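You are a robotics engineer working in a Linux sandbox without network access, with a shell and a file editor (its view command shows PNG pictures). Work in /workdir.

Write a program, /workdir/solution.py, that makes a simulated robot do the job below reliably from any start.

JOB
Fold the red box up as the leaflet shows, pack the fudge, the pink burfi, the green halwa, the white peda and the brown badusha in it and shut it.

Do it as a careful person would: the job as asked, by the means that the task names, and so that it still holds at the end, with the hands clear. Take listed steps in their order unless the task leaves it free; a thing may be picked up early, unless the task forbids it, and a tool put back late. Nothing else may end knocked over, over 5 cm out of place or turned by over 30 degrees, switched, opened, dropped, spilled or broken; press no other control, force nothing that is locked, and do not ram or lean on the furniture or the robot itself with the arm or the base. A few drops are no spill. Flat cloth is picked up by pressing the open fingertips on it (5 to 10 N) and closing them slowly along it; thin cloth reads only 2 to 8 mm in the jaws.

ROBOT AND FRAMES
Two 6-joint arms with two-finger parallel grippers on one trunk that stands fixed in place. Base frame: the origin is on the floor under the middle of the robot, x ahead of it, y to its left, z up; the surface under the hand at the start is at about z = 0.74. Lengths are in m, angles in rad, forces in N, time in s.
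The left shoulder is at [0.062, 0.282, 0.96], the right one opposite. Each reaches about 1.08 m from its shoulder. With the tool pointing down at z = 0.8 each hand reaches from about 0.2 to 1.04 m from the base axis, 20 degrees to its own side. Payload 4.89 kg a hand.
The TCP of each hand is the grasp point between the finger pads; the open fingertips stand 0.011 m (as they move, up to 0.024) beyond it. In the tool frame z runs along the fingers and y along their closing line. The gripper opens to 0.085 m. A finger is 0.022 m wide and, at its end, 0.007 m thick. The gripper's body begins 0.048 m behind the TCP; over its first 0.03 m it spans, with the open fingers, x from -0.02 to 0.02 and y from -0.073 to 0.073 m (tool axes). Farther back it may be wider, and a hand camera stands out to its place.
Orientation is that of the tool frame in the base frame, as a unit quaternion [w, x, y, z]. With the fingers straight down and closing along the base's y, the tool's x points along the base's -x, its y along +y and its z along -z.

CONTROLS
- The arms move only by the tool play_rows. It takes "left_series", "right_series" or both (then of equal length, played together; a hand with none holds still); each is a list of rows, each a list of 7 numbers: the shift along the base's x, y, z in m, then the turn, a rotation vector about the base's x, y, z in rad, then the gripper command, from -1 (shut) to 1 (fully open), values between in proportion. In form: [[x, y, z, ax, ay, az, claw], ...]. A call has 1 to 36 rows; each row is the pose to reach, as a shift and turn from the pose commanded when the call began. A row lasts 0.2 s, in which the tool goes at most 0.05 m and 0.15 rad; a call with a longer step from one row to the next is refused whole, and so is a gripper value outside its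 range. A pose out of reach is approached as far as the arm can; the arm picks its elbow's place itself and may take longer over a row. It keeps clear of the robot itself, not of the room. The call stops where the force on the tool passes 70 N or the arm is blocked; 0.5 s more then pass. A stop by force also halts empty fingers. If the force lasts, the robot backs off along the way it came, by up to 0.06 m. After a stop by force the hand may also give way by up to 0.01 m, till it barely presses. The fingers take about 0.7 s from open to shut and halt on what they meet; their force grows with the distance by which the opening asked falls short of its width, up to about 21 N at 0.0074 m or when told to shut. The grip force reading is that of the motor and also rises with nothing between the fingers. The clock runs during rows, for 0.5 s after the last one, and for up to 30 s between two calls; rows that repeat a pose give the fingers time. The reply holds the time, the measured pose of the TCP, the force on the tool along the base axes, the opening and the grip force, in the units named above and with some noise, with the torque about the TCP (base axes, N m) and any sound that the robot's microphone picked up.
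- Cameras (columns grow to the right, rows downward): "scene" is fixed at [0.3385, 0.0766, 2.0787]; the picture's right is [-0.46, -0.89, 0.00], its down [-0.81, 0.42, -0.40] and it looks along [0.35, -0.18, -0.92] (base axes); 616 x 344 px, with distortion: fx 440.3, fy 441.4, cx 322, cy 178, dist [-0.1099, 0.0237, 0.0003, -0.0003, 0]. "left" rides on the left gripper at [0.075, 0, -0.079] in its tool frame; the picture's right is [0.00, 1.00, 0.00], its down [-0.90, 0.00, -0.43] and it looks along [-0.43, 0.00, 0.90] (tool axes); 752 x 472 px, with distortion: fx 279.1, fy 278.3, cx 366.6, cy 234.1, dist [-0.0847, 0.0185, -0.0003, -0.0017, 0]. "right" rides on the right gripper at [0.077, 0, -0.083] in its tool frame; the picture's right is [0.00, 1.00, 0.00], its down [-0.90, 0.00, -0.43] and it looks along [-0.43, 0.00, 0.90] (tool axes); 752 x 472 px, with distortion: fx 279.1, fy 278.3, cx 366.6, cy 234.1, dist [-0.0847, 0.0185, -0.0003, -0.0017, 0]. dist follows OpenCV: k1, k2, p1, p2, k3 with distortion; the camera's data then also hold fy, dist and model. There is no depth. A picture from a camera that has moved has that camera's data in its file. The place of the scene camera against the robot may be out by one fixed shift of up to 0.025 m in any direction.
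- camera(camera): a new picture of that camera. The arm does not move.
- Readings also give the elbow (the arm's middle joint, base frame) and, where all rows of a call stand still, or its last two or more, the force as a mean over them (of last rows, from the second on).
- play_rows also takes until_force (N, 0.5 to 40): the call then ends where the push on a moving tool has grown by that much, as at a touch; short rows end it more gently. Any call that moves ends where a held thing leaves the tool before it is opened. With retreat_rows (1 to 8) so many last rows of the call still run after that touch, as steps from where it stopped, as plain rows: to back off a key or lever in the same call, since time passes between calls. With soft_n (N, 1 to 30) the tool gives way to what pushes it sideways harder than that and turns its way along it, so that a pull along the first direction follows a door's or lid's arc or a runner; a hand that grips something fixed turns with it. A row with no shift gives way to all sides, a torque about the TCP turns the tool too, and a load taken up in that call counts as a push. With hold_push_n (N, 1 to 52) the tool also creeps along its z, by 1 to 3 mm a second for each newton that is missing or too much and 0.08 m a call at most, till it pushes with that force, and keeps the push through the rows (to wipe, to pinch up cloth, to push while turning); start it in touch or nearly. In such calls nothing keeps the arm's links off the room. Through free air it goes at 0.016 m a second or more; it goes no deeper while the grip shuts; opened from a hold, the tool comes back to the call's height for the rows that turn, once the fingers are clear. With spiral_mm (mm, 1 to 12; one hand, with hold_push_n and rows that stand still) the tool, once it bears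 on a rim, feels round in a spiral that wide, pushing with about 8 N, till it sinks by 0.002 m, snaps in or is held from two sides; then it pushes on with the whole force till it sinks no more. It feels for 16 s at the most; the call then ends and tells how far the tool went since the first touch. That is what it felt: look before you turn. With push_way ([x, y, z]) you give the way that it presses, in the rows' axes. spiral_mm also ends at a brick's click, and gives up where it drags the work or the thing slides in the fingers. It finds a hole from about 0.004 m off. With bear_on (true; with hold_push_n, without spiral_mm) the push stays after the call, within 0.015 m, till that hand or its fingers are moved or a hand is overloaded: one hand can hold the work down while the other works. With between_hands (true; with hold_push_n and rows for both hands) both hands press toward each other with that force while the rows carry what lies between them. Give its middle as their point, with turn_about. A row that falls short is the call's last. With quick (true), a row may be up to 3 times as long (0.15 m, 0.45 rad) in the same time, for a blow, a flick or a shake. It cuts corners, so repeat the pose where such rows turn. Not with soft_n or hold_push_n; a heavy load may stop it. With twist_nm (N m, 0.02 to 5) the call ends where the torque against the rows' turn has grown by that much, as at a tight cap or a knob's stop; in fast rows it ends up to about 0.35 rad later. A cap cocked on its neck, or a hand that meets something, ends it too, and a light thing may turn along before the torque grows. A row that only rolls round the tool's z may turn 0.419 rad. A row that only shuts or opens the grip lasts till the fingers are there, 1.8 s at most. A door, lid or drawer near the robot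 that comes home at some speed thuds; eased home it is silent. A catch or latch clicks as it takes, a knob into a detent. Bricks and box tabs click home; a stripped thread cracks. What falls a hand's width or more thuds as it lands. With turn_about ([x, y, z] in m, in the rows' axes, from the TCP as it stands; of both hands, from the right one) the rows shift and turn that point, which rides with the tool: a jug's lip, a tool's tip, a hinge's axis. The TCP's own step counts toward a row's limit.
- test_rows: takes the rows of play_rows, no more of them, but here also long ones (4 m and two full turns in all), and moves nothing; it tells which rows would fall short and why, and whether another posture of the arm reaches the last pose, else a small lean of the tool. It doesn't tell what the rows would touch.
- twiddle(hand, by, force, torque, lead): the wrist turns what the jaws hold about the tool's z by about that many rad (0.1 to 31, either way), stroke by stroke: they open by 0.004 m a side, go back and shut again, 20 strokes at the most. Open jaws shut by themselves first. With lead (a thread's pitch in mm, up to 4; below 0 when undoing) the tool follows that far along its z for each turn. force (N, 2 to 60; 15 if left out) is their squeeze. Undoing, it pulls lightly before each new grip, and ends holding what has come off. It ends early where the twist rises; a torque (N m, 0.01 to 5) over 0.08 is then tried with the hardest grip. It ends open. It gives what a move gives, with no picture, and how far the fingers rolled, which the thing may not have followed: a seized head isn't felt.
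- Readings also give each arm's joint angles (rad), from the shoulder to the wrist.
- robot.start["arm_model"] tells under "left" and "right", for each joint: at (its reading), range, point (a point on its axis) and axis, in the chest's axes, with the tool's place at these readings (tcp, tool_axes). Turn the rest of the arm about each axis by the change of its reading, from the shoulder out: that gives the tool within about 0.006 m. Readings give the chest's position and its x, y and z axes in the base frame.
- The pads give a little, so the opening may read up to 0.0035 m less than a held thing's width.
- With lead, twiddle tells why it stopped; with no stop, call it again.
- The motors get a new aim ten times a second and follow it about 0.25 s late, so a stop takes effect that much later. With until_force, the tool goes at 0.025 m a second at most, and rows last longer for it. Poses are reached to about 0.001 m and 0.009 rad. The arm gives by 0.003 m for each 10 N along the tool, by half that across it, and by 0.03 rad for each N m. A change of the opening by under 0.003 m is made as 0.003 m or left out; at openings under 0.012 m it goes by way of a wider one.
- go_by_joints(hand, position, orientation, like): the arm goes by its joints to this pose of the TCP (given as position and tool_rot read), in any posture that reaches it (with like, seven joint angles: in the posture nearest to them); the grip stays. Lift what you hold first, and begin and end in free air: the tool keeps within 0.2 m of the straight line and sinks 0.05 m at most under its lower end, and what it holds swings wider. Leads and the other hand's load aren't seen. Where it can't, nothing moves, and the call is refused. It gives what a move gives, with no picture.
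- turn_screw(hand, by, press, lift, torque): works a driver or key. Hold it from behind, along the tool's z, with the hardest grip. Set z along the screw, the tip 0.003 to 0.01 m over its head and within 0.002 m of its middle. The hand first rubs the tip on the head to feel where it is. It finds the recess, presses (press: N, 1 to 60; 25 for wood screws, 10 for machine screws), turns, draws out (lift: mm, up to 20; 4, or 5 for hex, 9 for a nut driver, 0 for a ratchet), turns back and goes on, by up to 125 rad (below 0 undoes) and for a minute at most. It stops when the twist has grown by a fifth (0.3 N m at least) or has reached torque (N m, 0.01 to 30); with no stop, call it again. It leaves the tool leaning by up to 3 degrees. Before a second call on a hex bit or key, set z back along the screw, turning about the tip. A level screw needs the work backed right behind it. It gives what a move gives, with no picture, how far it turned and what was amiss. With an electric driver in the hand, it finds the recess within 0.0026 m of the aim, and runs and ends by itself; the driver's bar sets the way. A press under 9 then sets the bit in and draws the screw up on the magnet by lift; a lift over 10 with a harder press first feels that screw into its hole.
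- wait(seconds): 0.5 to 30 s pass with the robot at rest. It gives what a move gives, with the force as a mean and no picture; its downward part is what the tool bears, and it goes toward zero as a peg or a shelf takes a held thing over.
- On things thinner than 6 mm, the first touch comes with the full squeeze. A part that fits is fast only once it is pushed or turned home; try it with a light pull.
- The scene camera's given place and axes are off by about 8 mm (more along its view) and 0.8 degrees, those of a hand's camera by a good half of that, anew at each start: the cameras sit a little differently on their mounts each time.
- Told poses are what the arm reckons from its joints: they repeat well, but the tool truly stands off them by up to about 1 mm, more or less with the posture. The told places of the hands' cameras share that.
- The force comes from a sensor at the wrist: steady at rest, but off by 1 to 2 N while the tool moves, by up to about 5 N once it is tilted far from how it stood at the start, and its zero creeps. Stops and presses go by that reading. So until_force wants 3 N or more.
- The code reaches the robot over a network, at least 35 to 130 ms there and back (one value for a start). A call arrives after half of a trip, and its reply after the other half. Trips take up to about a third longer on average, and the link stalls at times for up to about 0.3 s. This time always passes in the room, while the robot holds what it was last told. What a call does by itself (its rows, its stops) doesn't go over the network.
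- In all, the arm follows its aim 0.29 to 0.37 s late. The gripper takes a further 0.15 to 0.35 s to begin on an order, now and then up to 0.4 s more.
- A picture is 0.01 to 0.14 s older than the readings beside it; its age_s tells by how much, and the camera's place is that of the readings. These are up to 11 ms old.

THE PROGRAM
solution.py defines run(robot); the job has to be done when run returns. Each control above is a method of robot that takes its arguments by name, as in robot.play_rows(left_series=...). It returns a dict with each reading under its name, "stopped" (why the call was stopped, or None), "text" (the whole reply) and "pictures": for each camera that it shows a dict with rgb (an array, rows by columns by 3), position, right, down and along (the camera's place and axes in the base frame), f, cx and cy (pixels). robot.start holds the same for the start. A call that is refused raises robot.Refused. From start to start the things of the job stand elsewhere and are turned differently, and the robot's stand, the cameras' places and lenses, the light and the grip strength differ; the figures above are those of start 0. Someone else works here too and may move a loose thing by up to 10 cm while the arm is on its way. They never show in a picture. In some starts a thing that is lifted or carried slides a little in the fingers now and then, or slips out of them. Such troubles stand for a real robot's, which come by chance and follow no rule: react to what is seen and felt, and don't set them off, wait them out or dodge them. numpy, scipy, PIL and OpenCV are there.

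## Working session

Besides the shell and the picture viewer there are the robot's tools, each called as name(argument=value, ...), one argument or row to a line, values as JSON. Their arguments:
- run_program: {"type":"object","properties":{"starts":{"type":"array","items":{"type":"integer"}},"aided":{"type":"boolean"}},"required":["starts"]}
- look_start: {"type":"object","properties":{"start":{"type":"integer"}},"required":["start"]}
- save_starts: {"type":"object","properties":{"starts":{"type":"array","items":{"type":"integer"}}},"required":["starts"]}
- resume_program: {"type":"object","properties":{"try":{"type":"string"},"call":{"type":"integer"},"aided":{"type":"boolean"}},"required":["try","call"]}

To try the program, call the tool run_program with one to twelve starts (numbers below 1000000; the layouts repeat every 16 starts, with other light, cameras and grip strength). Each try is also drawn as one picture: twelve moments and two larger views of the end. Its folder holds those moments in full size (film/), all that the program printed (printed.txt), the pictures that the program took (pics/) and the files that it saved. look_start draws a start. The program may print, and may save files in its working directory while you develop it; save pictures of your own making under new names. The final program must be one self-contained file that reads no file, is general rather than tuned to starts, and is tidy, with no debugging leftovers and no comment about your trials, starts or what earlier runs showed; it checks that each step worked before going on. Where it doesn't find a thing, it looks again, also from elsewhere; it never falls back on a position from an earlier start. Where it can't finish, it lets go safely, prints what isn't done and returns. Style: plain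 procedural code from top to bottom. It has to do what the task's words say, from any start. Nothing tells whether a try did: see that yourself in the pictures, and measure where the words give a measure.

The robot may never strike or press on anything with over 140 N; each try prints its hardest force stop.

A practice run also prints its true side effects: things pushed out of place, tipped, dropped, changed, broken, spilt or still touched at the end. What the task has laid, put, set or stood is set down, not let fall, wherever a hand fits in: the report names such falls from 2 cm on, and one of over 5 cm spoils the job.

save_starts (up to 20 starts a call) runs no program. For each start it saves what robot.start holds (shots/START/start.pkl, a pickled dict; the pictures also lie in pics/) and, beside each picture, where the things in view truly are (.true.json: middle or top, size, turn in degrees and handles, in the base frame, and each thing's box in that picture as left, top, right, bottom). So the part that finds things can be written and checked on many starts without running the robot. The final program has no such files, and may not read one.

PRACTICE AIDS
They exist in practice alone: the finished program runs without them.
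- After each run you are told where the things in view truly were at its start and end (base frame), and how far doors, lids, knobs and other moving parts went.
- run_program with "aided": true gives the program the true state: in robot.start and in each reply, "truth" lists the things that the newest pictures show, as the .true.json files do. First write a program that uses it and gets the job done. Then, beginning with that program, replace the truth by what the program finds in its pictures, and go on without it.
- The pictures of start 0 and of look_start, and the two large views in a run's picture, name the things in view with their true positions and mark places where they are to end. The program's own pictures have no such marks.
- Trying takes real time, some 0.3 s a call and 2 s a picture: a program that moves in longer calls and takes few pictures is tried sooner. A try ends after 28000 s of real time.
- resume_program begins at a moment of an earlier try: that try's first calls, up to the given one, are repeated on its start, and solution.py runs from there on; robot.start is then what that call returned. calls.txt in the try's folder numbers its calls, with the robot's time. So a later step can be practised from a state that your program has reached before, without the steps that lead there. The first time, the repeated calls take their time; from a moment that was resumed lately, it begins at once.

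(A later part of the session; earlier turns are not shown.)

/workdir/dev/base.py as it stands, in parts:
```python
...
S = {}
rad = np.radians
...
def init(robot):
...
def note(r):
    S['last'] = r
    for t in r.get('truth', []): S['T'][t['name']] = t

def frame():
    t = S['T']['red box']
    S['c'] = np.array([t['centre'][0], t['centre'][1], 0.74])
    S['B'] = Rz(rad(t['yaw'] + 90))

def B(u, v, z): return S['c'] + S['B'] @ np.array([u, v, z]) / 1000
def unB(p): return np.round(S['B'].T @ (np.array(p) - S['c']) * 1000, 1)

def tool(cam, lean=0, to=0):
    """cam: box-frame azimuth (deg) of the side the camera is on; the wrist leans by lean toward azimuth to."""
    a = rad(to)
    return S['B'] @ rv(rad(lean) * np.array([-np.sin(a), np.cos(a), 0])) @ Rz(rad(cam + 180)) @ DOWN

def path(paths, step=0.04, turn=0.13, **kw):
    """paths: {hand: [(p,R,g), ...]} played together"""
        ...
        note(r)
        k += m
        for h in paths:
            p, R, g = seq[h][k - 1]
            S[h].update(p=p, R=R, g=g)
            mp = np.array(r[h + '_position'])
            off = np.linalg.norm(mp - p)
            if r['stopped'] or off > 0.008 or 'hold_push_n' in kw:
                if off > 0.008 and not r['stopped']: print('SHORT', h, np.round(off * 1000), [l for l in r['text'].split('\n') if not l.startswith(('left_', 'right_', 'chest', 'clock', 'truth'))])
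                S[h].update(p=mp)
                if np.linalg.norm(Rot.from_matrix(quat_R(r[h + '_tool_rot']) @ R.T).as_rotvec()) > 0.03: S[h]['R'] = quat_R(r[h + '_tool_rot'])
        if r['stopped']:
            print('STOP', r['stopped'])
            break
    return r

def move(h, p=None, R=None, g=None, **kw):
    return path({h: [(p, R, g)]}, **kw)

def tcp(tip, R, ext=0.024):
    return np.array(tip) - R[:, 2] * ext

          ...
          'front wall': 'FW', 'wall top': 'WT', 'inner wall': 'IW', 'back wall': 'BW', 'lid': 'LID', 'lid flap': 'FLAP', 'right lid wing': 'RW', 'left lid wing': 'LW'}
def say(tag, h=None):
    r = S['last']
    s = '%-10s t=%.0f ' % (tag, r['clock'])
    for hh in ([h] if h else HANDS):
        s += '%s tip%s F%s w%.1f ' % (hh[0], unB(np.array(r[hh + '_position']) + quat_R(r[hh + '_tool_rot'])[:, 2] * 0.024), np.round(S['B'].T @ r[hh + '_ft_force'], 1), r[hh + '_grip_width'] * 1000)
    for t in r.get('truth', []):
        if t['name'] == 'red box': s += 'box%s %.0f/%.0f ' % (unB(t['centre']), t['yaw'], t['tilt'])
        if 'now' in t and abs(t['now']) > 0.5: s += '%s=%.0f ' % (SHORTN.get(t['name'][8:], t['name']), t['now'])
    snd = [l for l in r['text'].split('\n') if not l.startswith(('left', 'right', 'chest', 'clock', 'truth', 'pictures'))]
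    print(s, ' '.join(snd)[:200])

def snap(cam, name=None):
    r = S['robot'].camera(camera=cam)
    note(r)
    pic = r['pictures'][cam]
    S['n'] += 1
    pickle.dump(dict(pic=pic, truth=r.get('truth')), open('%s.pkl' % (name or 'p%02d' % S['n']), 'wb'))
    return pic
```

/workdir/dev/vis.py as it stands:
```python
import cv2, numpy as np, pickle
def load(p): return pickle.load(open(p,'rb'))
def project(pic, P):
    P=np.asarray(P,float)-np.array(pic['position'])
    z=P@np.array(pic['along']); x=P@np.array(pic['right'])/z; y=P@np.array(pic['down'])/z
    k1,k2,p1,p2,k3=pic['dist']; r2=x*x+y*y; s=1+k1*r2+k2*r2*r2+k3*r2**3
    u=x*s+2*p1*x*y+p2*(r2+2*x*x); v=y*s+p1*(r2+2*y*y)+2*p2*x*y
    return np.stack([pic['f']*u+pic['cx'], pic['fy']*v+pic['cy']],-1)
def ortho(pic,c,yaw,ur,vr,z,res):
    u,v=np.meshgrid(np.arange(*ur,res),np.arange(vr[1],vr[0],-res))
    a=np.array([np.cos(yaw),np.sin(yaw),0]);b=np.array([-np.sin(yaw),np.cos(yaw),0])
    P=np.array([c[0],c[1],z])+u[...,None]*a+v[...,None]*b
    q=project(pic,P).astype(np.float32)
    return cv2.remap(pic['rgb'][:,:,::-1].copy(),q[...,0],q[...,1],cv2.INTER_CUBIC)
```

run_program(
  starts=[3],
  aided=true,
)

```text
start 3: the program ran to its end; ended at 37 s after 26 calls; force stops 0; side effects: wr sweet box is still touched; picture: runs/005_start3/film.png
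truly, at the start (base frame, m): red box middle [0.792, -0.128, 0.741], turned -160.0 degrees; fudge middle [0.74, 0.254, 0.755], turned -111.0 degrees; red box inside top [0.793, -0.13, 0.743], turned -160.0 degrees; pink burfi middle [0.794, 0.237, 0.754], turned -118.0 degrees; green halwa middle [0.843, 0.208, 0.754], turned -112.0 degrees; white peda middle [0.896, 0.191, 0.753], turned -114.0 degrees; brown badusha middle [0.945, 0.163, 0.754], turned -114.0 degrees; red box right side middle [0.696, -0.163, 0.741], turned to -0.0 degrees (shut 90.0, open 0.0); red box right front ear middle [0.659, -0.062, 0.741], turned to -0.0 degrees (shut 90.0, open 0.0); red box right back ear middle [0.733, -0.263, 0.741], turned to 0.0 degrees (shut 90.0, open 0.0); red box front wall middle [0.755, -0.027, 0.741], turned to -0.0 degrees (shut 90.0, open 0.0); red box wall top middle [0.745, 0.0, 0.741], turned to -0.0 degrees (shut 90.0, open 0.0)
truly, at the end (base frame, m): red box middle [0.793, -0.129, 0.741], turned -160.0 degrees; fudge middle [0.74, 0.254, 0.755], turned -111.0 degrees; red box inside top [0.794, -0.131, 0.743], turned -160.0 degrees; pink burfi middle [0.794, 0.237, 0.754], turned -118.0 degrees; white peda middle [0.896, 0.191, 0.753], turned -114.0 degrees; brown badusha middle [0.945, 0.163, 0.754], turned -114.0 degrees; red box right side middle [0.697, -0.165, 0.742], turned to 0.0 degrees (shut 90.0, open 0.0); red box left side middle [0.889, -0.094, 0.742], turned to 0.0 degrees (shut 90.0, open 0.0); red box front wall middle [0.756, -0.029, 0.742], turned to 0.0 degrees (shut 90.0, open 0.0); red box right back ear middle [0.734, -0.265, 0.742], turned to 0.0 degrees (shut 90.0, open 0.0); red box left front ear middle [0.852,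 0.007, 0.742], turned to 0.0 degrees (shut 90.0, open 0.0); red box wall top middle [0.746, -0.002, 0.742], turned to -0.0 degrees (shut 90.0, open 0.0); red box back wall middle [0.83, -0.23, 0.741], turned to 0.0 degrees (shut 90.0, open 0.0); red box right front ear middle [0.66, -0.064, 0.742], turned to 0.0 degrees (shut 90.0, open 0.0); red box inner wall middle [0.736, 0.025, 0.742], turned to -0.0 degrees (shut 90.0, open 0.0); red box left back ear middle [0.926, -0.194, 0.742], turned to 0.0 degrees (shut 90.0, open 0.0)
truly, parts that move: red box right side turns from 90 (shut) to 0 (open) degrees: -0 at the start, -0 to -0 on the way, 0 at the end; red box right front ear turns from 90 (shut) to 0 (open) degrees: -0 at the start, -0 to -0 on the way, 0 at the end; red box right back ear turns from 90 (shut) to 0 (open) degrees: 0 at the start, 0 to 0 on the way, 0 at the end; red box front wall turns from 90 (shut) to 0 (open) degrees: -0 at the start, -0 to -0 on the way, 0 at the end; red box wall top turns from 90 (shut) to 0 (open) degrees: -0 at the start, -0 to -0 on the way, -0 at the end; red box left front ear turns from 90 (shut) to 0 (open) degrees: -0 at the start, -0 to -0 on the way, 0 at the end; red box inner wall turns from 90 (shut) to 0 (open) degrees: 0 at the start, 0 to 0 on the way, -0 at the end; red box left side turns from 90 (shut) to 0 (open) degrees: -0 at the start, -0 to -0 on the way, 0 at the end
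4]
right_tool_rot: [0.0, -0.174, 0.985, 0.0]
right_ft_force: [-0.1, -0.6, 0.0]
right_torque: [0.09, 0.0, -0.01]
right_grip_width: 0.0
right_finger_force: 17.3
right_joint angles: [0.145, 0.534, 0.0, 1.707, 2.241, 1.571, -0.204]
right_elbow: [0.273, -0.382, 1.3259]
left joints allow a turn about the tool's z of: [2.094, -3.84]
chest position: [-0.0002, 0.0, 0.96]
chest axes: [[1.0, 0.0, 0.0002], [0.0, 1.0, 0.0], [-0.0002, 0.0, 1.0]]
STOP stopped in row 13 (right hand): the force on the tool changed by as much as was asked; the commanded pose now lies on the row's line, as far along as the tool got
rtouch     t=23 l tip[-18.7  20.8   6.2] F[-5.7 -0.2 13.1] w0.0 r tip[  18.6 -144.8    0. ] F[0.4 0.3 0.3] w0.0 box[1.3 0.6 1. ] -160/0  stopped in row 13 (right hand): the force on the tool changed by as much as was asked; the commanded pose now lies on the row's line, as far along as the tool got
rup        t=24 l tip[-18.7  20.8   6.2] F[-5.7 -0.4 13.6] w0.0 r tip[  19.4 -144.9    0.7] F[0.3 0.1 0. ] w0.0 box[1.3 0.6 1. ] -160/0  
STOP stopped in row 10 (right hand): the force on the tool changed by as much as was asked; the commanded pose now lies on the row's line, as far along as the tool got
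rpush      t=26 l tip[-18.3  20.9   6.2] F[-4.5  0.8 13.4] w0.0 r tip[  20.3 -137.9    1.5] F[ 0.5 -0.7  0.3] w0.0 box[1.3 0.6 1. ] -160/0  stopped in row 10 (right hand): the force on the tool changed by as much as was asked; the commanded pose now lies on the row's line, as far along as the tool got
arc3       t=28 l tip[-18.3  20.9   6.2] F[-6.5 -1.2 14.8] w0.0 r tip[  20.2 -137.9    2.9] F[ 0.5 -0.8  0.2] w0.0 box[1.3 0.6 1. ] -160/0  
arc6       t=29 l tip[-18.3  20.9   6.1] F[-6.6 -0.9 14.9] w0.0 r tip[  20.3 -137.7    5.8] F[ 0.4 -0.5 -0.1] w0.0 box[1.3 0.6 1. ] -160/0  
arc10      t=30 l tip[-18.   20.8   6.2] F[-6.3 -0.8 14.8] w0.0 r tip[  19.5 -137.3    9.1] F[ 0.5 -0.3 -0.3] w0.0 box[1.3 0.6 1. ] -160/0  
arc15      t=31 l tip[-17.9  20.8   6.2] F[-6.  -0.6 14.9] w0.0 r tip[  19.7 -136.4   14. ] F[ 0.6 -0.2 -0.2] w0.0 box[1.3 0.6 1. ] -160/0  
arc20      t=33 l tip[-17.9  20.8   6.2] F[-6.  -0.6 14.8] w0.0 r tip[  19.4 -134.4   17.8] F[ 0.3  0.1 -0.6] w0.0 box[1.3 0.6 1. ] -160/0  
arc30      t=34 l tip[-17.8  20.8   6.2] F[-6.  -0.6 14.8] w0.0 r tip[  20.1 -131.    26.1] F[-0.  -0.4 -0.6] w0.0 box[1.3 0.6 1. ] -160/0  
arc45      t=37 l tip[-17.8  20.8   6.2] F[-5.8 -0.9 15. ] w0.0 r tip[  20.  -122.8   36.3] F[ 0.2 -0.1 -0.5] w0.0 box[1.3 0.6 1. ] -160/0
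```

```bash
cd /workdir; grep -v -E "^(left_|right_|chest|clock)" runs/005_start3/printed.txt | head -12 | cut -c1-400; python3 -c "
import sys; sys.path.insert(0,'dev')
from vis import *
o=[]
for n,ur in (('d0',(-0.21,-0.03)),('d1',(-0.03,0.14)),('d2',(0.14,0.34))):
  d=load(f'runs/005_start3/{n}.pkl')
  o.append(ortho(d['pic'],(0.792,-0.128),np.radians(-70),ur,(-0.15,0.15),0.743,0.001/3))
im=np.hstack(o)
for u in range(-200,340,20):
  x=(u+210)*3; cv2.line(im,(x,0),(x,12),(0,0,0)); cv2.putText(im,str(u),(x-12,24),0,0.4,(255,255,0))
for v in range(-140,150,20):
  y=(150-v)*3; cv2.line(im,(0,y),(12,y),(0,0,0)); cv2.putText(im,str(v),(14,y+4),0,0.4,(255,0,0))
cv2.imwrite('v/b.png',im)
"; cat runs/005_start3/calls.txt | tr '\n' ';'
```

```text
SHORT right 60.0 ['right hand out of reach, approached as far as the arm can: row 11 (row 11: joint 3 at its end (1 is at the shoulder); short by 0.024 m and 0.017 rad)', "right joints allow a turn about the tool's z of: [2.967, -2.967]"]
SHORT right 149.0 ['right hand out of reach, approached as far as the arm can: row 1 (row 1: joint 3 at its end (1 is at the shoulder); short by 0.029 m and 0.017 rad)', "right joints allow a turn about the tool's z of: [2.967, -2.967]"]
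SHORT right 275.0 ['right hand out of reach, approached as far as the arm can: row 2 (row 2: joint 3 at its end (1 is at the shoulder); short by 0.024 m and 0.017 rad)', "right joints allow a turn about the tool's z of: [2.967, -2.967]"]
above      t=13 l tip[-12.4  17.   78.1] F[-0.7  0.1  0.2] w0.0 r tip[  19.4 -149.4   76.3] F[ 0.2 -0.2  0.1] w0.0 box[0. 0. 1.] -160/0  
STOP stopped in row 6 (left hand): the force on the tool changed by as much as was asked; the commanded pose now lies on the row's line, as far along as the tool got
ltouch     t=17 l tip[-19.7  20.7   6.7] F[-0.6 -0.1  2.2] w0.0 r tip[  19.4 -149.6   76.3] F[ 0.3 -0.2  0.2] w0.0 box[0. 0. 1.] -160/0  stopped in row 6 (left hand): the force on the tool changed by as much as was asked; the commanded pose now lies on the row's line, as far along as the tool got
left joints allow a turn about the tool's z of: [2.094, -3.84]
stopped in row 6 (left hand): the force on the tool changed by as much as was asked; the commanded pose now lies on the row's line, as far along as the tool got
lpress     t=18 l tip[-18.9  20.7   6.3] F[-2.2  1.1  8. ] w0.0 r tip[  19.4 -149.7   76.4] F[ 0.5 -0.3  0. ] w0.0 box[1.3 0.6 1. ] -160/0  
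left joints allow a turn about the tool's z of: [2.094, -3.84]
STOP stopped in row 13 (right hand): the force on the tool changed by as much as was asked; the commanded pose now lies on the row's line, as far along as the tool got
rtouch     t=23 l tip[-18.7  20.8   6.2] F[-5.7 -0.2 13.1] w0.0 r tip[  18.6 -144.8    0. ] F[0.4 0.3 0.3] w0.0 box[1.3 0.6 1. ] -160/0  stopped in row 13 (right hand): the force on the tool changed by as much as was asked; the commanded pose now lies on the row's line, as far along as the tool got
1 3.1 s play_rows;2 3.2 s camera;3 4.2 s play_rows;4 4.3 s camera;5 5.6 s play_rows;6 5.8 s camera;7 8.6 s play_rows;8 13.1 s play_rows;9 15.2 s play_rows;10 17.0 s play_rows;11 18.1 s play_rows;12 19.3 s play_rows;13 22.6 s play_rows;14 23.6 s play_rows;15 23.7 s camera;16 26.3 s play_rows;17 26.4 s camera;18 27.6 s play_rows;19 28.8 s play_rows;20 30.0 s play_rows;21 31.4 s play_rows;22 32.8 s play_rows;23 34.5 s play_rows;24 36.7 s play_rows;25 36.8 s camera;26 37.0 s camera;
```

View /workdir/v/b.png

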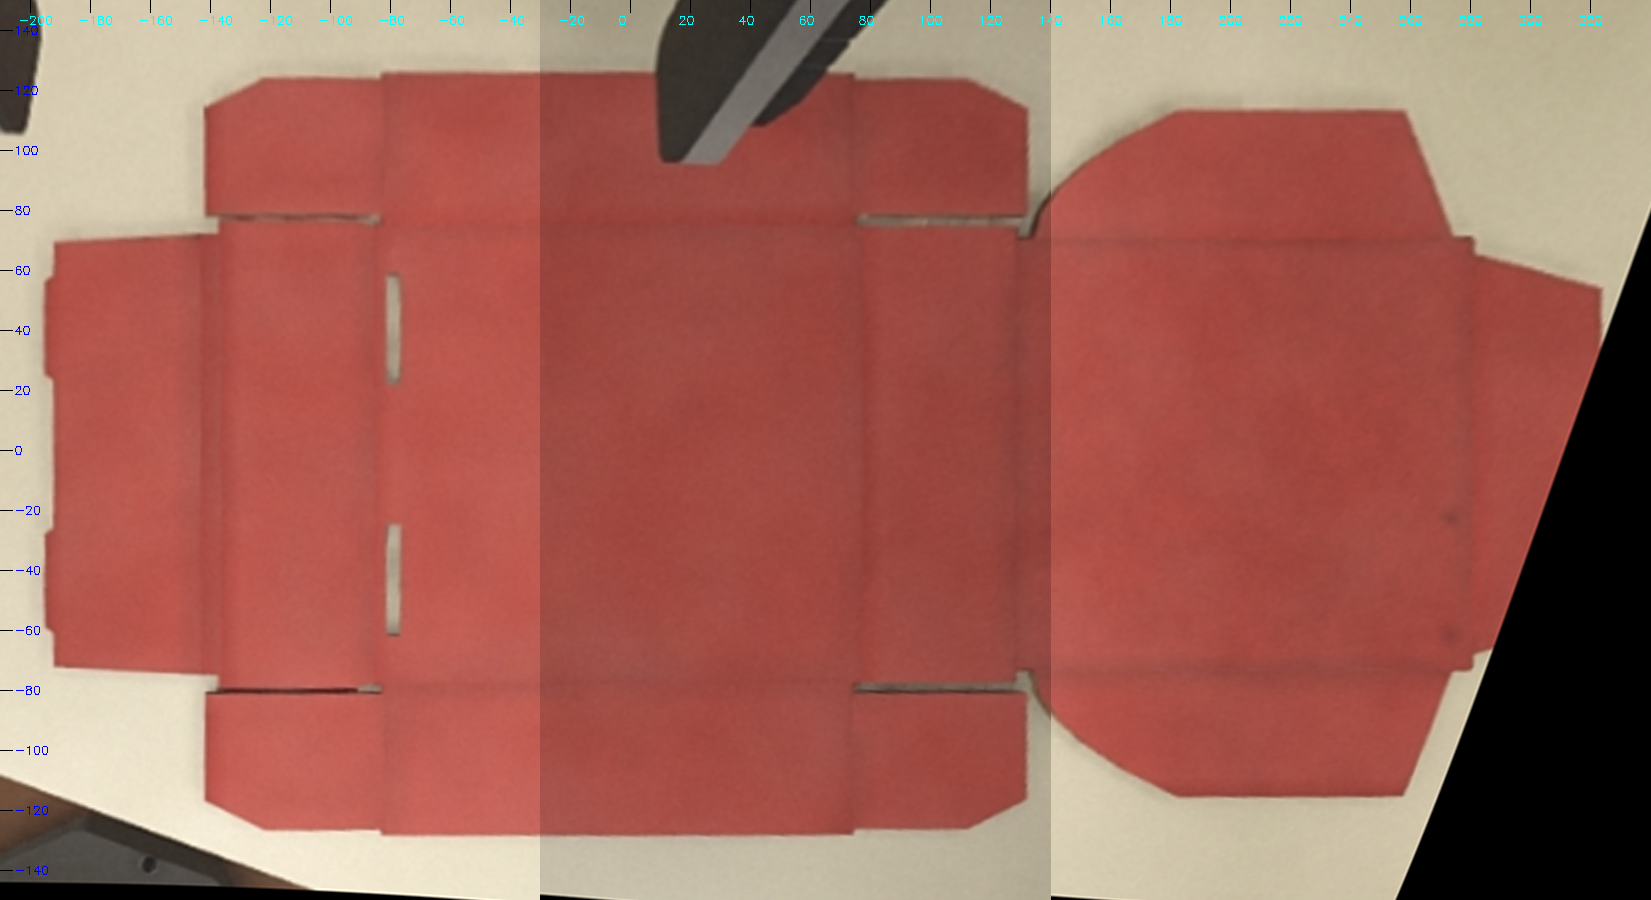

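```bash
cd /workdir; python3 - <<'EOF'
import re
s=open('dev/base.py').read()
s=s.replace("print('STOP', r['stopped'])","print('STOP', r['stopped'][:75])")
s=s.replace("'truth', 'pictures'))]","'truth', 'pictures', 'stopped in'))]")
s=s.replace("if not l.startswith(('left_', 'right_', 'chest', 'clock', 'truth'))])","if not l.startswith(('left_', 'right_', 'chest', 'clock', 'truth')) and 'allow' not in l])")
s=s.replace("def say(tag, h=None):","def say(tag, h=None):\n    np.set_printoptions(suppress=True, linewidth=200)")
open('dev/base.py','w').write(s)
EOF
cat > dev/e1.py <<'EOF'
def run(robot):
    init(robot); frame()
    R = tool(-90)
    say('start')
    u, v, z = unB(S['right']['p']); z = 0.7
    move('right', tcp(B(u, v + 1.0, z), R), R); say('push', 'right')
    move('right', tcp(B(u, v + 1.5, z), R), R); say('push', 'right')
    v += 1.5
    for a in (2, 4, 6, 10, 15, 20, 30, 45):
        move('right', tcp(B(u, v + 51.2 * (1 - np.cos(rad(a))), z + 51.2 * np.sin(rad(a))), R), step=0.002); say('arc%d' % a, 'right')
    snap('right'); snap('left')
    move('right', tcp(B(u, v - 5, 20), R), step=0.01); say('off', 'right')
    robot.wait(seconds=3); note(robot.wait(seconds=1)); say('wait', 'right')
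EOF
cat dev/base.py dev/e1.py > solution.py
```

```text
(no output)
```

resume_program(
  try="005_start3",
  call=17,
  aided=true,
)

```text
start 3: the program ran to its end; ended at 46 s after 15 calls; force stops 0; side effects: wr sweet box is still touched; picture: runs/006_start3/film.png
truly, at the start (base frame, m): red box middle [0.792, -0.128, 0.741], turned -160.0 degrees; fudge middle [0.74, 0.254, 0.755], turned -111.0 degrees; red box inside top [0.793, -0.13, 0.743], turned -160.0 degrees; pink burfi middle [0.794, 0.237, 0.754], turned -118.0 degrees; green halwa middle [0.843, 0.208, 0.754], turned -112.0 degrees; white peda middle [0.896, 0.191, 0.753], turned -114.0 degrees; brown badusha middle [0.945, 0.163, 0.754], turned -114.0 degrees; red box right side middle [0.696, -0.163, 0.741], turned to -0.0 degrees (shut 90.0, open 0.0); red box right front ear middle [0.659, -0.062, 0.741], turned to -0.0 degrees (shut 90.0, open 0.0); red box right back ear middle [0.733, -0.263, 0.741], turned to 0.0 degrees (shut 90.0, open 0.0); red box front wall middle [0.755, -0.027, 0.741], turned to -0.0 degrees (shut 90.0, open 0.0); red box wall top middle [0.745, 0.0, 0.741], turned to -0.0 degrees (shut 90.0, open 0.0)
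truly, at the end (base frame, m): red box middle [0.794, -0.13, 0.741], turned -160.0 degrees; red box inside top [0.794, -0.131, 0.743], turned -160.0 degrees; white peda middle [0.896, 0.191, 0.753], turned -114.0 degrees; brown badusha middle [0.945, 0.163, 0.754], turned -114.0 degrees; red box right side middle [0.698, -0.165, 0.742], turned to 1.1 degrees (shut 90.0, open 0.0); red box left side middle [0.889, -0.094, 0.742], turned to 0.0 degrees (shut 90.0, open 0.0); red box front wall middle [0.756, -0.029, 0.742], turned to 0.0 degrees (shut 90.0, open 0.0); red box right back ear middle [0.735, -0.265, 0.742], turned to 0.0 degrees (shut 90.0, open 0.0); red box left front ear middle [0.852, 0.007, 0.742], turned to 0.0 degrees (shut 90.0, open 0.0); red box wall top middle [0.746, -0.002, 0.742], turned to -0.0 degrees (shut 90.0, open 0.0); red box right front ear middle [0.661, -0.064, 0.742], turned to 0.0 degrees (shut 90.0, open 0.0); red box back wall middle [0.831, -0.23, 0.741], turned to 0.0 degrees (shut 90.0, open 0.0); red box inner wall middle [0.736, 0.025, 0.742], turned to -0.0 degrees (shut 90.0, open 0.0); red box left back ear middle [0.926, -0.194, 0.742], turned to 0.0 degrees (shut 90.0, open 0.0); red box right lid wing middle [0.781, -0.361, 0.742], turned to 0.0 degrees (shut 90.0, open 0.0); red box lid middle [0.866, -0.326, 0.741], turned to -0.0 degrees (shut 90.0, open 0.0)
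truly, parts that move: red box right side turns from 90 (shut) to 0 (open) degrees: -0 at the start, -0 to 3.9 on the way, 1.1 at the end; red box right front ear turns from 90 (shut) to 0 (open) degrees: -0 at the start, -0 to -0 on the way, 0 at the end; red box right back ear turns from 90 (shut) to 0 (open) degrees: 0 at the start, 0 to 0 on the way, 0 at the end; red box front wall turns from 90 (shut) to 0 (open) degrees: -0 at the start, -0 to -0 on the way, 0 at the end; red box wall top turns from 90 (shut) to 0 (open) degrees: -0 at the start, -0 to -0 on the way, -0 at the end; red box left front ear turns from 90 (shut) to 0 (open) degrees: -0 at the start, -0 to -0 on the way, 0 at the end; red box inner wall turns from 90 (shut) to 0 (open) degrees: 0 at the start, 0 to 0 on the way, -0 at the end; red box left side turns from 90 (shut) to 0 (open) degrees: -0 at the start, -0 to -0 on the way, 0 at the end
start      t=26 l tip[-19.3  20.3   6.2] F[-4.3  0.4 13. ] w0.0 r tip[  19.2 -138.5    1.6] F[ 0.6 -0.6  0.3] w0.0 box[0. 0. 1.] -160/0  taken
push       t=27 r tip[  19.1 -138.4    0.1] F[ 1.5 -4.1  2.1] w0.0 box[0. 0. 1.] -160/0  
push       t=28 r tip[  19.  -138.4    0. ] F[ 1.4 -4.   1.9] w0.0 box[0. 0. 1.] -160/0  
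arc2       t=29 r tip[  19.2 -137.7    0.9] F[ 1.8 -3.8  0.3] w0.0 box[0.3 0.9 1. ] -160/0 RS=1  
arc4       t=30 r tip[  19.  -137.7    2.3] F[ 1.4 -4.  -0.8] w0.0 box[0.3 0.9 1. ] -160/0 RS=3  
arc6       t=31 r tip[  18.9 -137.7    4. ] F[ 1.3 -3.5 -1.1] w0.0 box[0.3 0.9 1. ] -160/0 RS=4  
arc10      t=32 r tip[  18.9 -135.8    8.6] F[ 0.2  0.  -0.4] w0.0 box[0.3 0.9 1. ] -160/0 RS=1  
arc15      t=34 r tip[  18.8 -135.1   12.9] F[-0.1 -0.5 -0.5] w0.0 box[0.3 0.9 1. ] -160/0 RS=1  
arc20      t=35 r tip[  19.3 -133.8   17.6] F[ 0.1 -0.1 -0.4] w0.0 box[0.3 0.9 1. ] -160/0 RS=1  
arc30      t=37 r tip[  19.  -129.8   25.6] F[-0.  -0.1 -0.6] w0.0 box[0.3 0.9 1. ] -160/0 RS=1  
arc45      t=39 r tip[  18.8 -121.6   36.6] F[-0.3 -0.2 -0.4] w0.0 box[0.3 0.9 1. ] -160/0 RS=1  
off        t=41 r tip[  18.7 -142.3   19.2] F[0.4 0.4 0.3] w0.0 box[0.3 0.9 1. ] -160/0 RS=1  
wait       t=46 r tip[  18.7 -142.1   19.3] F[0.4 0.2 0.2] w0.0 box[1.3 0.6 1. ] -160/0 RS=1
```

```bash
cd /workdir; cat > dev/e1.py <<'EOF'
def run(robot):
    init(robot); frame()
    R = tool(-90)
    Rl = tool(180, 20, 150)
    move('right', B(20, -150, 100), R, -1)
    move('left', B(0, 0, 100), Rl, -1)
    move('left', tcp(B(0, 0, 12), Rl))
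    move('left', tcp(B(0, 0, -5), Rl), until_force=4, step=0.002); say('ltouch', 'left')
    move('left', hold_push_n=30, bear_on=True, push_way=[0, 0, -1]); say('lpress', 'left')
    move('right', tcp(B(0, -143, 6), R))
    move('right', tcp(B(0, -143, -5), R), until_force=3, step=0.001); say('rtouch')
    z = unB(S['right']['p'])[2] - 24 + 0.2
    move('right', tcp(B(0, -130, z), R), until_force=4, step=0.001); say('rpush')
    way = [float(x) for x in S['B'][:, 1]]
    path({'right': [(None, None, None)] * 5}, hold_push_n=8, push_way=way); say('push')
    for k in range(12):
        path({'right': [(S['right']['p'] + [0, 0, 0.0005 * j], None, None) for j in (1, 2, 3)]}, hold_push_n=8, push_way=way); say('up%d' % k, 'right')
    snap('right')
    move('right', S['right']['p'] - S['B'][:, 1] * 0.01); say('off', 'right')
    note(robot.wait(seconds=3)); say('wait', 'right')
EOF
cat dev/base.py dev/e1.py > solution.py
```

```text
(no output)
```

run_program(
  starts=[3],
  aided=true,
)

```text
start 3: the program ran to its end; ended at 40 s after 24 calls; force stops 0; side effects: wr sweet box is still touched; picture: runs/007_start3/film.png
truly, at the start (base frame, m): red box middle [0.792, -0.128, 0.741], turned -160.0 degrees; fudge middle [0.74, 0.254, 0.755], turned -111.0 degrees; red box inside top [0.793, -0.13, 0.743], turned -160.0 degrees; pink burfi middle [0.794, 0.237, 0.754], turned -118.0 degrees; green halwa middle [0.843, 0.208, 0.754], turned -112.0 degrees; white peda middle [0.896, 0.191, 0.753], turned -114.0 degrees; brown badusha middle [0.945, 0.163, 0.754], turned -114.0 degrees; red box right side middle [0.696, -0.163, 0.741], turned to -0.0 degrees (shut 90.0, open 0.0); red box right front ear middle [0.659, -0.062, 0.741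], turned to -0.0 degrees (shut 90.0, open 0.0); red box right back ear middle [0.733, -0.263, 0.741], turned to 0.0 degrees (shut 90.0, open 0.0); red box front wall middle [0.755, -0.027, 0.741], turned to -0.0 degrees (shut 90.0, open 0.0); red box wall top middle [0.745, 0.0, 0.741], turned to -0.0 degrees (shut 90.0, open 0.0)
truly, at the end (base frame, m): red box middle [0.794, -0.128, 0.741], turned -160.0 degrees; fudge middle [0.74, 0.254, 0.755], turned -111.0 degrees; red box inside top [0.795, -0.13, 0.743], turned -160.0 degrees; pink burfi middle [0.794, 0.237, 0.754], turned -118.0 degrees; green halwa middle [0.843, 0.208, 0.754], turned -112.0 degrees; white peda middle [0.896, 0.191, 0.753], turned -114.0 degrees; brown badusha middle [0.945, 0.163, 0.754], turned -114.0 degrees; red box right side middle [0.698, -0.163, 0.741], turned to 0.0 degrees (shut 90.0, open 0.0); red box left side middle [0.89, -0.093, 0.742], turned to 0.0 degrees (shut 90.0, open 0.0); red box front wall middle [0.757, -0.027, 0.742], turned to 0.0 degrees (shut 90.0, open 0.0); red box right front ear middle [0.661, -0.062, 0.742], turned to 0.0 degrees (shut 90.0, open 0.0); red box right back ear middle [0.735, -0.263, 0.742], turned to 0.0 degrees (shut 90.0, open 0.0); red box back wall middle [0.831, -0.229, 0.741], turned to 0.0 degrees (shut 90.0, open 0.0); red box wall top middle [0.747, 0.0, 0.742], turned to -0.0 degrees (shut 90.0, open 0.0); red box left front ear middle [0.853, 0.008, 0.742], turned to 0.0 degrees (shut 90.0, open 0.0); red box left back ear middle [0.927, -0.193, 0.742], turned to 0.0 degrees (shut 90.0, open 0.0)
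truly, parts that move: red box right side turns from 90 (shut) to 0 (open) degrees: -0 at the start, -0 to 10.1 on the way, 0 at the end; red box right front ear turns from 90 (shut) to 0 (open) degrees: -0 at the start, -0 to -0 on the way, 0 at the end; red box right back ear turns from 90 (shut) to 0 (open) degrees: 0 at the start, 0 to 0 on the way, 0 at the end; red box front wall turns from 90 (shut) to 0 (open) degrees: -0 at the start, -0 to -0 on the way, 0 at the end; red box wall top turns from 90 (shut) to 0 (open) degrees: -0 at the start, -0 to -0 on the way, -0 at the end; red box back wall turns from 90 (shut) to 0 (open) degrees: -0 at the start, -0 to -0 on the way, 0 at the end; red box right lid wing turns from 90 (shut) to 0 (open) degrees: 0 at the start, 0 to 0 on the way, 0 at the end; red box inner wall turns from 90 (shut) to 0 (open) degrees: 0 at the start, 0 to 0 on the way, 0 at the end
STOP stopped in row 6 (left hand): the force on the tool changed by as much as w
ltouch     t=9 l tip[0.1 0.5 6.9] F[-0.4 -0.1  2.1] w0.0 box[0. 0. 1.] -160/0  
lpress     t=10 l tip[0.2 0.4 6.3] F[-2.5 -2.4 10.4] w0.0 box[0. 0. 1.] -160/0  
STOP stopped in row 9 (right hand): the force on the tool changed by as much as 
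rtouch     t=14 l tip[0.3 0.7 6. ] F[-6.  -6.  28.7] w0.0 r tip[   0.4 -142.6    0.1] F[0.4 0.2 1. ] w0.0 box[0. 0. 1.] -160/0  
STOP stopped in row 8 (right hand): the force on the tool changed by as much as 
rpush      t=17 l tip[0.3 0.8 6. ] F[-5.6 -5.7 28.5] w0.0 r tip[   0.2 -137.9   -0.1] F[ 0.1 -2.2  1.5] w0.0 box[0. 0. 1.] -160/0  
push       t=19 l tip[0.5 1.6 6. ] F[-4.8 -3.8 29.6] w0.0 r tip[   0.3 -137.    -0.1] F[ 1.6 -6.5  2.2] w0.0 box[0.3 0.9 1. ] -160/0  
up0        t=20 r tip[   0.3 -137.1    0.6] F[ 0.3 -8.  -0.2] w0.0 box[0.3 0.9 1. ] -160/0 RS=1  
up1        t=21 r tip[   0.4 -137.     1.9] F[ 0.  -7.9 -1.1] w0.0 box[0.3 0.9 1. ] -160/0 RS=2  
up2        t=23 r tip[   0.6 -136.7    3. ] F[ 0.2 -7.3 -1.5] w0.0 box[0.7 1.9 1. ] -160/0 RS=4  
up3        t=24 r tip[   0.7 -136.5    4.4] F[-0.  -7.  -1.9] w0.0 box[0.7 1.9 1. ] -160/0 RS=5  
up4        t=25 r tip[   0.6 -136.1    6.3] F[-0.1 -6.9 -2. ] w0.0 box[0.7 1.9 1. ] -160/0 RS=7  
up5        t=27 r tip[   0.7 -135.9    7. ] F[ 2.4 -7.6 -2. ] w0.0 box[0.7 1.9 1. ] -160/0 RS=8  
up6        t=28 r tip[   0.7 -135.5    8.3] F[ 2.3 -7.9 -1.8] w0.0 box[0.7 1.9 1. ] -160/0 RS=9  
up7        t=30 r tip[   0.4 -135.5   10. ] F[ 1.2 -8.2 -1.2] w0.0 box[0.7 1.9 1. ] -160/0 RS=10  
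SHORT right 9.0 []
up8        t=31 r tip[   0.1 -126.8   13.8] F[ 0.2 -0.6  0.2] w0.0 box[0.7 1.9 1. ] -160/0  
up9        t=32 r tip[   0.4 -120.3   15.2] F[ 0.1 -0.3  0.2] w0.0 box[0.7 1.9 1. ] -160/0  
up10       t=34 r tip[  -0.1 -114.4   16.4] F[-0.1 -0.6 -0.3] w0.0 box[0.7 1.9 1. ] -160/0  
up11       t=35 r tip[   0.1 -108.5   18.2] F[ 0.1 -0.3 -0.4] w0.0 box[0.7 1.9 1. ] -160/0  
off        t=36 r tip[   0.1 -118.4   18.2] F[ 0.1  0.4 -0.1] w0.0 box[0.7 1.9 1. ] -160/0  
wait       t=40 r tip[  -0.1 -118.5   18.2] F[ 0.2  0.3 -0.3] w0.0 box[0.7 1.9 1. ] -160/0
```

```bash
cd /workdir; cat > dev/e1.py <<'EOF'
def run(robot):
    init(robot); frame()
    R = tool(-90)
    say('start')
    u, v, z = unB(S['right']['p']); z = 0.0
    vh = v + 11 + 51
    def edge(a, r, lean, below=0.0):
        # leading bottom edge of the finger at radius r, angle a
        Rr = tool(-90, lean, -90)
        E = B(u, vh - r * np.cos(rad(a)), 0.2 + r * np.sin(rad(a)))
        return (tcp(E + Rr[:, 0] * 0.011, Rr), Rr, None)
    path({'right': [edge(0, 49.5, 0)] * 2 + [edge(a, 49.5, 0) for a in (2, 4, 6, 8)]}); say('lift')
    path({'right': [edge(8, 55, 0)]}); say('off', 'right')
    path({'right': [edge(0, 55, 0)]}); say('down', 'right')
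    path({'right': [edge(0, 49.5, 0)] * 2 + [edge(a, 49.5, 0) for a in (2, 4, 6, 8, 10, 12, 14, 16, 18, 20)]}); say('lift')
    path({'right': [edge(20, 58, 0)]}); say('off', 'right')
    path({'right': [edge(0, 60, 0), edge(7, 55, 15)]}); say('down', 'right')
    snap('right')
    for top in (30, 45, 60, 75, 90):
        path({'right': [edge(a, 45, min(40, 10 + a)) for a in range(10, top + 1, 5)]}); say('to%d' % top, 'right')
        path({'right': [edge(a, 45, min(40, 10 + a)) for a in range(top, 9, -5)]}); say('back', 'right')
    note(robot.wait(seconds=5)); say('wait', 'right')
    snap('right')
EOF
cat dev/base.py dev/e1.py > solution.py; cat runs/007_start3/calls.txt | head -12 | tr '\n' ';'
```

```text
1 2.2 s play_rows;2 6.0 s play_rows;3 7.2 s play_rows;4 9.0 s play_rows;5 10.0 s play_rows;6 12.1 s play_rows;7 14.4 s play_rows;8 16.8 s play_rows;9 18.6 s play_rows;10 19.9 s play_rows;11 21.3 s play_rows;12 22.7 s play_rows;
```

resume_program(
  try="007_start3",
  call=8,
  aided=true,
)

```text
start 3: the program ran to its end; ended at 63 s after 19 calls; force stops 0; side effects: wr sweet box is still touched; picture: runs/008_start3/film.png
truly, at the start (base frame, m): red box middle [0.792, -0.128, 0.741], turned -160.0 degrees; fudge middle [0.74, 0.254, 0.755], turned -111.0 degrees; red box inside top [0.793, -0.13, 0.743], turned -160.0 degrees; pink burfi middle [0.794, 0.237, 0.754], turned -118.0 degrees; green halwa middle [0.843, 0.208, 0.754], turned -112.0 degrees; white peda middle [0.896, 0.191, 0.753], turned -114.0 degrees; brown badusha middle [0.945, 0.163, 0.754], turned -114.0 degrees; red box right side middle [0.696, -0.163, 0.741], turned to -0.0 degrees (shut 90.0, open 0.0); red box right front ear middle [0.659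, -0.062, 0.741], turned to -0.0 degrees (shut 90.0, open 0.0); red box right back ear middle [0.733, -0.263, 0.741], turned to 0.0 degrees (shut 90.0, open 0.0); red box front wall middle [0.755, -0.027, 0.741], turned to -0.0 degrees (shut 90.0, open 0.0); red box wall top middle [0.745, 0.0, 0.741], turned to -0.0 degrees (shut 90.0, open 0.0)
truly, at the end (base frame, m): red box middle [0.793, -0.128, 0.741], turned -160.0 degrees; fudge middle [0.74, 0.254, 0.755], turned -111.0 degrees; red box inside top [0.794, -0.13, 0.743], turned -160.0 degrees; pink burfi middle [0.794, 0.237, 0.754], turned -118.0 degrees; green halwa middle [0.843, 0.208, 0.754], turned -112.0 degrees; white peda middle [0.896, 0.191, 0.753], turned -114.0 degrees; brown badusha middle [0.945, 0.163, 0.754], turned -114.0 degrees; red box right side middle [0.698, -0.164, 0.742], turned to 0.1 degrees (shut 90.0, open 0.0); red box left side middle [0.889, -0.093, 0.741], turned to 0.0 degrees (shut 90.0, open 0.0); red box front wall middle [0.756, -0.028, 0.741], turned to -0.0 degrees (shut 90.0, open 0.0); red box right front ear middle [0.66, -0.063, 0.742], turned to 0.0 degrees (shut 90.0, open 0.0); red box right back ear middle [0.735, -0.264, 0.742], turned to 0.0 degrees (shut 90.0, open 0.0); red box back wall middle [0.831, -0.229, 0.741], turned to 0.0 degrees (shut 90.0, open 0.0); red box wall top middle [0.746, -0.001, 0.741], turned to -0.0 degrees (shut 90.0, open 0.0); red box left front ear middle [0.852, 0.008, 0.742], turned to -0.0 degrees (shut 90.0, open 0.0); red box left back ear middle [0.926, -0.193, 0.741], turned to 0.0 degrees (shut 90.0, open 0.0)
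truly, parts that move: red box right side turns from 90 (shut) to 0 (open) degrees: -0 at the start, -0 to 6.1 on the way, 0.1 at the end; red box right front ear turns from 90 (shut) to 0 (open) degrees: -0 at the start, -0 to -0 on the way, 0 at the end; red box right back ear turns from 90 (shut) to 0 (open) degrees: 0 at the start, 0 to 0 on the way, 0 at the end; red box front wall turns from 90 (shut) to 0 (open) degrees: -0 at the start, -0 to -0 on the way, -0 at the end; red box wall top turns from 90 (shut) to 0 (open) degrees: -0 at the start, -0 to -0 on the way, -0 at the end; red box back wall turns from 90 (shut) to 0 (open) degrees: -0 at the start, -0 to -0 on the way, 0 at the end; red box right lid wing turns from 90 (shut) to 0 (open) degrees: 0 at the start, 0 to 0 on the way, 0 at the end; red box inner wall turns from 90 (shut) to 0 (open) degrees: 0 at the start, 0 to 0 on the way, 0 at the end
start      t=17 l tip[0.3 0.7 6. ] F[-5.6 -5.7 28.5] w0.0 r tip[   0.3 -138.1    0.1] F[ 0.1 -2.2  1.5] w0.0 box[0. 0. 1.] -160/0  
lift       t=19 l tip[0.5 0.9 6. ] F[-4.1 -3.5 27.9] w0.0 r tip[   0.3 -137.5    5.5] F[ 0.7 -4.7 -2.2] w0.0 box[0.3 0.9 1. ] -160/0 RS=6  
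off        t=20 r tip[   0.6 -141.4    7.7] F[ 0.2 -0.1 -0.1] w0.0 box[0.3 0.9 1. ] -160/0 RS=1  
down       t=21 r tip[   0.3 -141.9    0.4] F[ 0.3 -0.1  0.5] w0.0 box[0.3 0.9 1. ] -160/0 RS=1  
lift       t=24 l tip[0.5 1.1 6. ] F[-4.3 -3.9 29.6] w0.0 r tip[   0.4 -133.7   17. ] F[-0.2 -0.2 -0.4] w0.0 box[0.3 0.9 1. ] -160/0  
off        t=25 r tip[   0.6 -141.2   19.9] F[-0.1 -0.2 -0.4] w0.0 box[0.3 0.9 1. ] -160/0  
down       t=27 r tip[  -0.5 -140.4    3.2] F[ 0.7 -0.8  0.5] w0.0 box[0.3 0.9 1. ] -160/0  
to30       t=29 r tip[   0.1 -123.1   15.3] F[ 0.7 -2.6  0.2] w0.0 box[0.3 0.9 1. ] -160/0  
back       t=31 r tip[  -0.6 -130.2    3.8] F[ 0.8 -1.   0.5] w0.0 box[0.3 0.9 1. ] -160/0  
to45       t=33 r tip[  -0.2 -115.9   24.3] F[ 0.9 -2.3  0.2] w0.0 box[0.3 0.9 1. ] -160/0  
back       t=36 r tip[  -0.3 -130.1    4.1] F[ 0.3 -1.1  0.3] w0.0 box[0.3 0.9 1. ] -160/0  
to60       t=39 r tip[  -0.4 -107.1   31.4] F[ 1.1 -2.5 -0.2] w0.0 box[0.3 0.9 1. ] -160/0  
back       t=42 r tip[  -0.9 -131.     3.8] F[ 0.6 -1.   0.2] w0.0 box[0.3 0.9 1. ] -160/0  
to75       t=45 r tip[ -0.2 -96.   36.3] F[ 1.  -2.7  0.2] w0.0 box[0.3 0.9 1. ] -160/0  
back       t=49 r tip[  -0.5 -130.3    4.1] F[ 0.7 -1.3  0.5] w0.0 box[0.3 0.9 1. ] -160/0  
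to90       t=53 r tip[  0.3 -83.9  37.6] F[ 0.8 -2.8  0.3] w0.0 box[0.3 0.9 1. ] -160/0  
back       t=57 r tip[  -0.3 -130.6    3.6] F[ 0.6 -0.9  0.9] w0.0 box[0.3 0.9 1. ] -160/0  
wait       t=63 r tip[  -0.3 -130.6    3.6] F[ 0.5 -1.2  0.7] w0.0 box[0.3 0.9 1. ] -160/0
```

```bash
cd /workdir; cat > dev/e1.py <<'EOF'
def run(robot):
    init(robot); frame()
    R = tool(-90)
    say('start')
    u, v, z = unB(S['right']['p']); z = 0.0
    vh = v + 11 + 51
    def edge(a, r, lean, below=0.0):
        # leading bottom edge of the finger at radius r, angle a
        Rr = tool(-90, lean, -90)
        E = B(u, vh - r * np.cos(rad(a)), 0.2 + r * np.sin(rad(a)))
        return (tcp(E + Rr[:, 0] * 0.011, Rr), Rr, None)
    path({'right': [edge(0, 47.5, 0)] * 2}); say('push')
    path({'right': [edge(a, 47.5, 0) for a in (2, 4, 6, 8)]}); say('lift')
    path({'right': [edge(a, 47.5, 0) for a in (10, 12, 14)]}); say('lift')
    path({'right': [edge(a, 47.5, 0) for a in (16, 18, 20)]}); say('lift')
    snap('right')
    path({'right': [edge(20, 58, 0)]}); say('off', 'right')
    path({'right': [edge(0, 60, 0), edge(7, 55, 15)]}); say('down', 'right')
    snap('right')
    for top in (30, 45, 60, 75, 90):
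        path({'right': [edge(a, 45, min(40, 10 + a)) for a in range(10, top + 1, 5)]}); say('to%d' % top, 'right')
        path({'right': [edge(a, 45, min(40, 10 + a)) for a in range(top, 9, -5)]}); say('back', 'right')
    note(robot.wait(seconds=5)); say('wait', 'right')
    snap('right')
EOF
cat dev/base.py dev/e1.py > solution.py
```

```text
(no output)
```

resume_program(
  try="007_start3",
  call=8,
  aided=true,
)

```text
start 3: the program ran to its end; ended at 61 s after 20 calls; force stops 0; side effects: wr sweet box is still touched; picture: runs/009_start3/film.png
truly, at the start (base frame, m): red box middle [0.792, -0.128, 0.741], turned -160.0 degrees; fudge middle [0.74, 0.254, 0.755], turned -111.0 degrees; red box inside top [0.793, -0.13, 0.743], turned -160.0 degrees; pink burfi middle [0.794, 0.237, 0.754], turned -118.0 degrees; green halwa middle [0.843, 0.208, 0.754], turned -112.0 degrees; white peda middle [0.896, 0.191, 0.753], turned -114.0 degrees; brown badusha middle [0.945, 0.163, 0.754], turned -114.0 degrees; red box right side middle [0.696, -0.163, 0.741], turned to -0.0 degrees (shut 90.0, open 0.0); red box right front ear middle [0.659, -0.062, 0.741], turned to -0.0 degrees (shut 90.0, open 0.0); red box right back ear middle [0.733, -0.263, 0.741], turned to 0.0 degrees (shut 90.0, open 0.0); red box front wall middle [0.755, -0.027, 0.741], turned to -0.0 degrees (shut 90.0, open 0.0); red box wall top middle [0.745, 0.0, 0.741], turned to -0.0 degrees (shut 90.0, open 0.0)
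truly, at the end (base frame, m): red box middle [0.794, -0.128, 0.741], turned -160.0 degrees; fudge middle [0.74, 0.254, 0.755], turned -111.0 degrees; red box inside top [0.795, -0.13, 0.743], turned -160.0 degrees; pink burfi middle [0.794, 0.237, 0.754], turned -118.0 degrees; green halwa middle [0.843, 0.208, 0.754], turned -112.0 degrees; white peda middle [0.896, 0.191, 0.753], turned -114.0 degrees; brown badusha middle [0.945, 0.163, 0.754], turned -114.0 degrees; red box right side middle [0.698, -0.163, 0.741], turned to 0.0 degrees (shut 90.0, open 0.0); red box left side middle [0.89, -0.093, 0.742], turned to 0.0 degrees (shut 90.0, open 0.0); red box front wall middle [0.757, -0.027, 0.742], turned to 0.0 degrees (shut 90.0, open 0.0); red box right front ear middle [0.661, -0.063, 0.742], turned to 0.0 degrees (shut 90.0, open 0.0); red box right back ear middle [0.735, -0.264, 0.742], turned to 0.0 degrees (shut 90.0, open 0.0); red box back wall middle [0.831, -0.229, 0.741], turned to 0.0 degrees (shut 90.0, open 0.0); red box wall top middle [0.747, 0.0, 0.742], turned to -0.0 degrees (shut 90.0, open 0.0); red box left front ear middle [0.852, 0.008, 0.742], turned to 0.0 degrees (shut 90.0, open 0.0); red box left back ear middle [0.927, -0.193, 0.742], turned to 0.0 degrees (shut 90.0, open 0.0)
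truly, parts that move: red box right side turns from 90 (shut) to 0 (open) degrees: -0 at the start, -0 to 5.2 on the way, 0 at the end; red box right front ear turns from 90 (shut) to 0 (open) degrees: -0 at the start, -0 to -0 on the way, 0 at the end; red box right back ear turns from 90 (shut) to 0 (open) degrees: 0 at the start, 0 to 0 on the way, 0 at the end; red box front wall turns from 90 (shut) to 0 (open) degrees: -0 at the start, -0 to -0 on the way, 0 at the end; red box wall top turns from 90 (shut) to 0 (open) degrees: -0 at the start, -0 to -0 on the way, -0 at the end; red box left side turns from 90 (shut) to 0 (open) degrees: 0 at the start, 0 to 0 on the way, 0 at the end; red box back wall turns from 90 (shut) to 0 (open) degrees: 0 at the start, 0 to 0 on the way, 0 at the end; red box left front ear turns from 90 (shut) to 0 (open) degrees: -0 at the start, -0 to -0 on the way, 0 at the end
start      t=17 l tip[0.3 0.7 6. ] F[-5.6 -5.7 28.5] w0.0 r tip[   0.3 -138.1    0.1] F[ 0.1 -2.2  1.5] w0.0 box[0. 0. 1.] -160/0  
push       t=18 l tip[0.5 1.9 6. ] F[-3.6 -2.1 28.3] w0.0 r tip[   0.6 -136.9    0.1] F[ 0.4 -7.6  0.5] w0.0 box[0.7 1.9 1. ] -160/0  
lift       t=20 l tip[0.5 1.9 6. ] F[-3.3 -1.7 28.6] w0.0 r tip[   0.7 -136.6    4.8] F[ 0.4 -7.  -1.7] w0.0 box[0.7 1.9 1. ] -160/0 RS=5  
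lift       t=21 l tip[0.5 2.  6. ] F[-3.3 -1.9 28.9] w0.0 r tip[   0.4 -133.1   11.9] F[ 0.1 -0.3 -0.1] w0.0 box[0.7 1.9 1. ] -160/0  
lift       t=22 l tip[0.6 2.  6. ] F[-3.3 -1.6 28.7] w0.0 r tip[   0.1 -131.8   16.7] F[ 0.2 -0.3 -0.4] w0.0 box[0.7 1.9 1. ] -160/0  
off        t=24 r tip[   0.2 -141.8   20.2] F[ 0.4 -0.  -0.2] w0.0 box[0.7 1.9 1. ] -160/0  
down       t=25 r tip[   0.3 -142.     4.4] F[ 0.7 -1.   0.4] w0.0 box[0.7 1.9 1. ] -160/0  
to30       t=27 r tip[   0.2 -123.6   16.7] F[ 1.  -2.1  0.1] w0.0 box[0.7 1.9 1. ] -160/0  
back       t=29 r tip[   0.4 -131.1    4.2] F[ 0.8 -1.1  0.3] w0.0 box[0.7 1.9 1. ] -160/0  
to45       t=31 r tip[   0.1 -116.5   24.7] F[ 1.4 -2.4  0. ] w0.0 box[0.7 1.9 1. ] -160/0  
back       t=34 r tip[   0.2 -130.7    4.5] F[ 0.5 -1.2  0.3] w0.0 box[0.7 1.9 1. ] -160/0  
to60       t=37 r tip[   0.7 -106.9   32.1] F[ 1.  -2.2 -0.1] w0.0 box[0.7 1.9 1. ] -160/0  
back       t=40 r tip[   0.  -130.7    4.9] F[ 0.7 -1.2 -0.1] w0.0 box[0.7 1.9 1. ] -160/0  
to75       t=43 r tip[ -0.  -96.5  37. ] F[ 0.8 -2.6  0.4] w0.0 box[0.7 1.9 1. ] -160/0  
back       t=47 r tip[  -0.1 -130.6    4.2] F[ 0.8 -1.   0.5] w0.0 box[0.7 1.9 1. ] -160/0  
to90       t=51 r tip[  0.1 -84.   38.3] F[ 1.1 -2.8 -0.2] w0.0 box[0.7 1.9 1. ] -160/0  
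back       t=55 r tip[   0.2 -130.9    4.2] F[ 0.5 -1.2  0.5] w0.0 box[0.7 1.9 1. ] -160/0  
wait       t=61 r tip[   0.2 -130.7    4.3] F[ 0.5 -1.2  0.2] w0.0 box[0.7 1.9 1. ] -160/0
```

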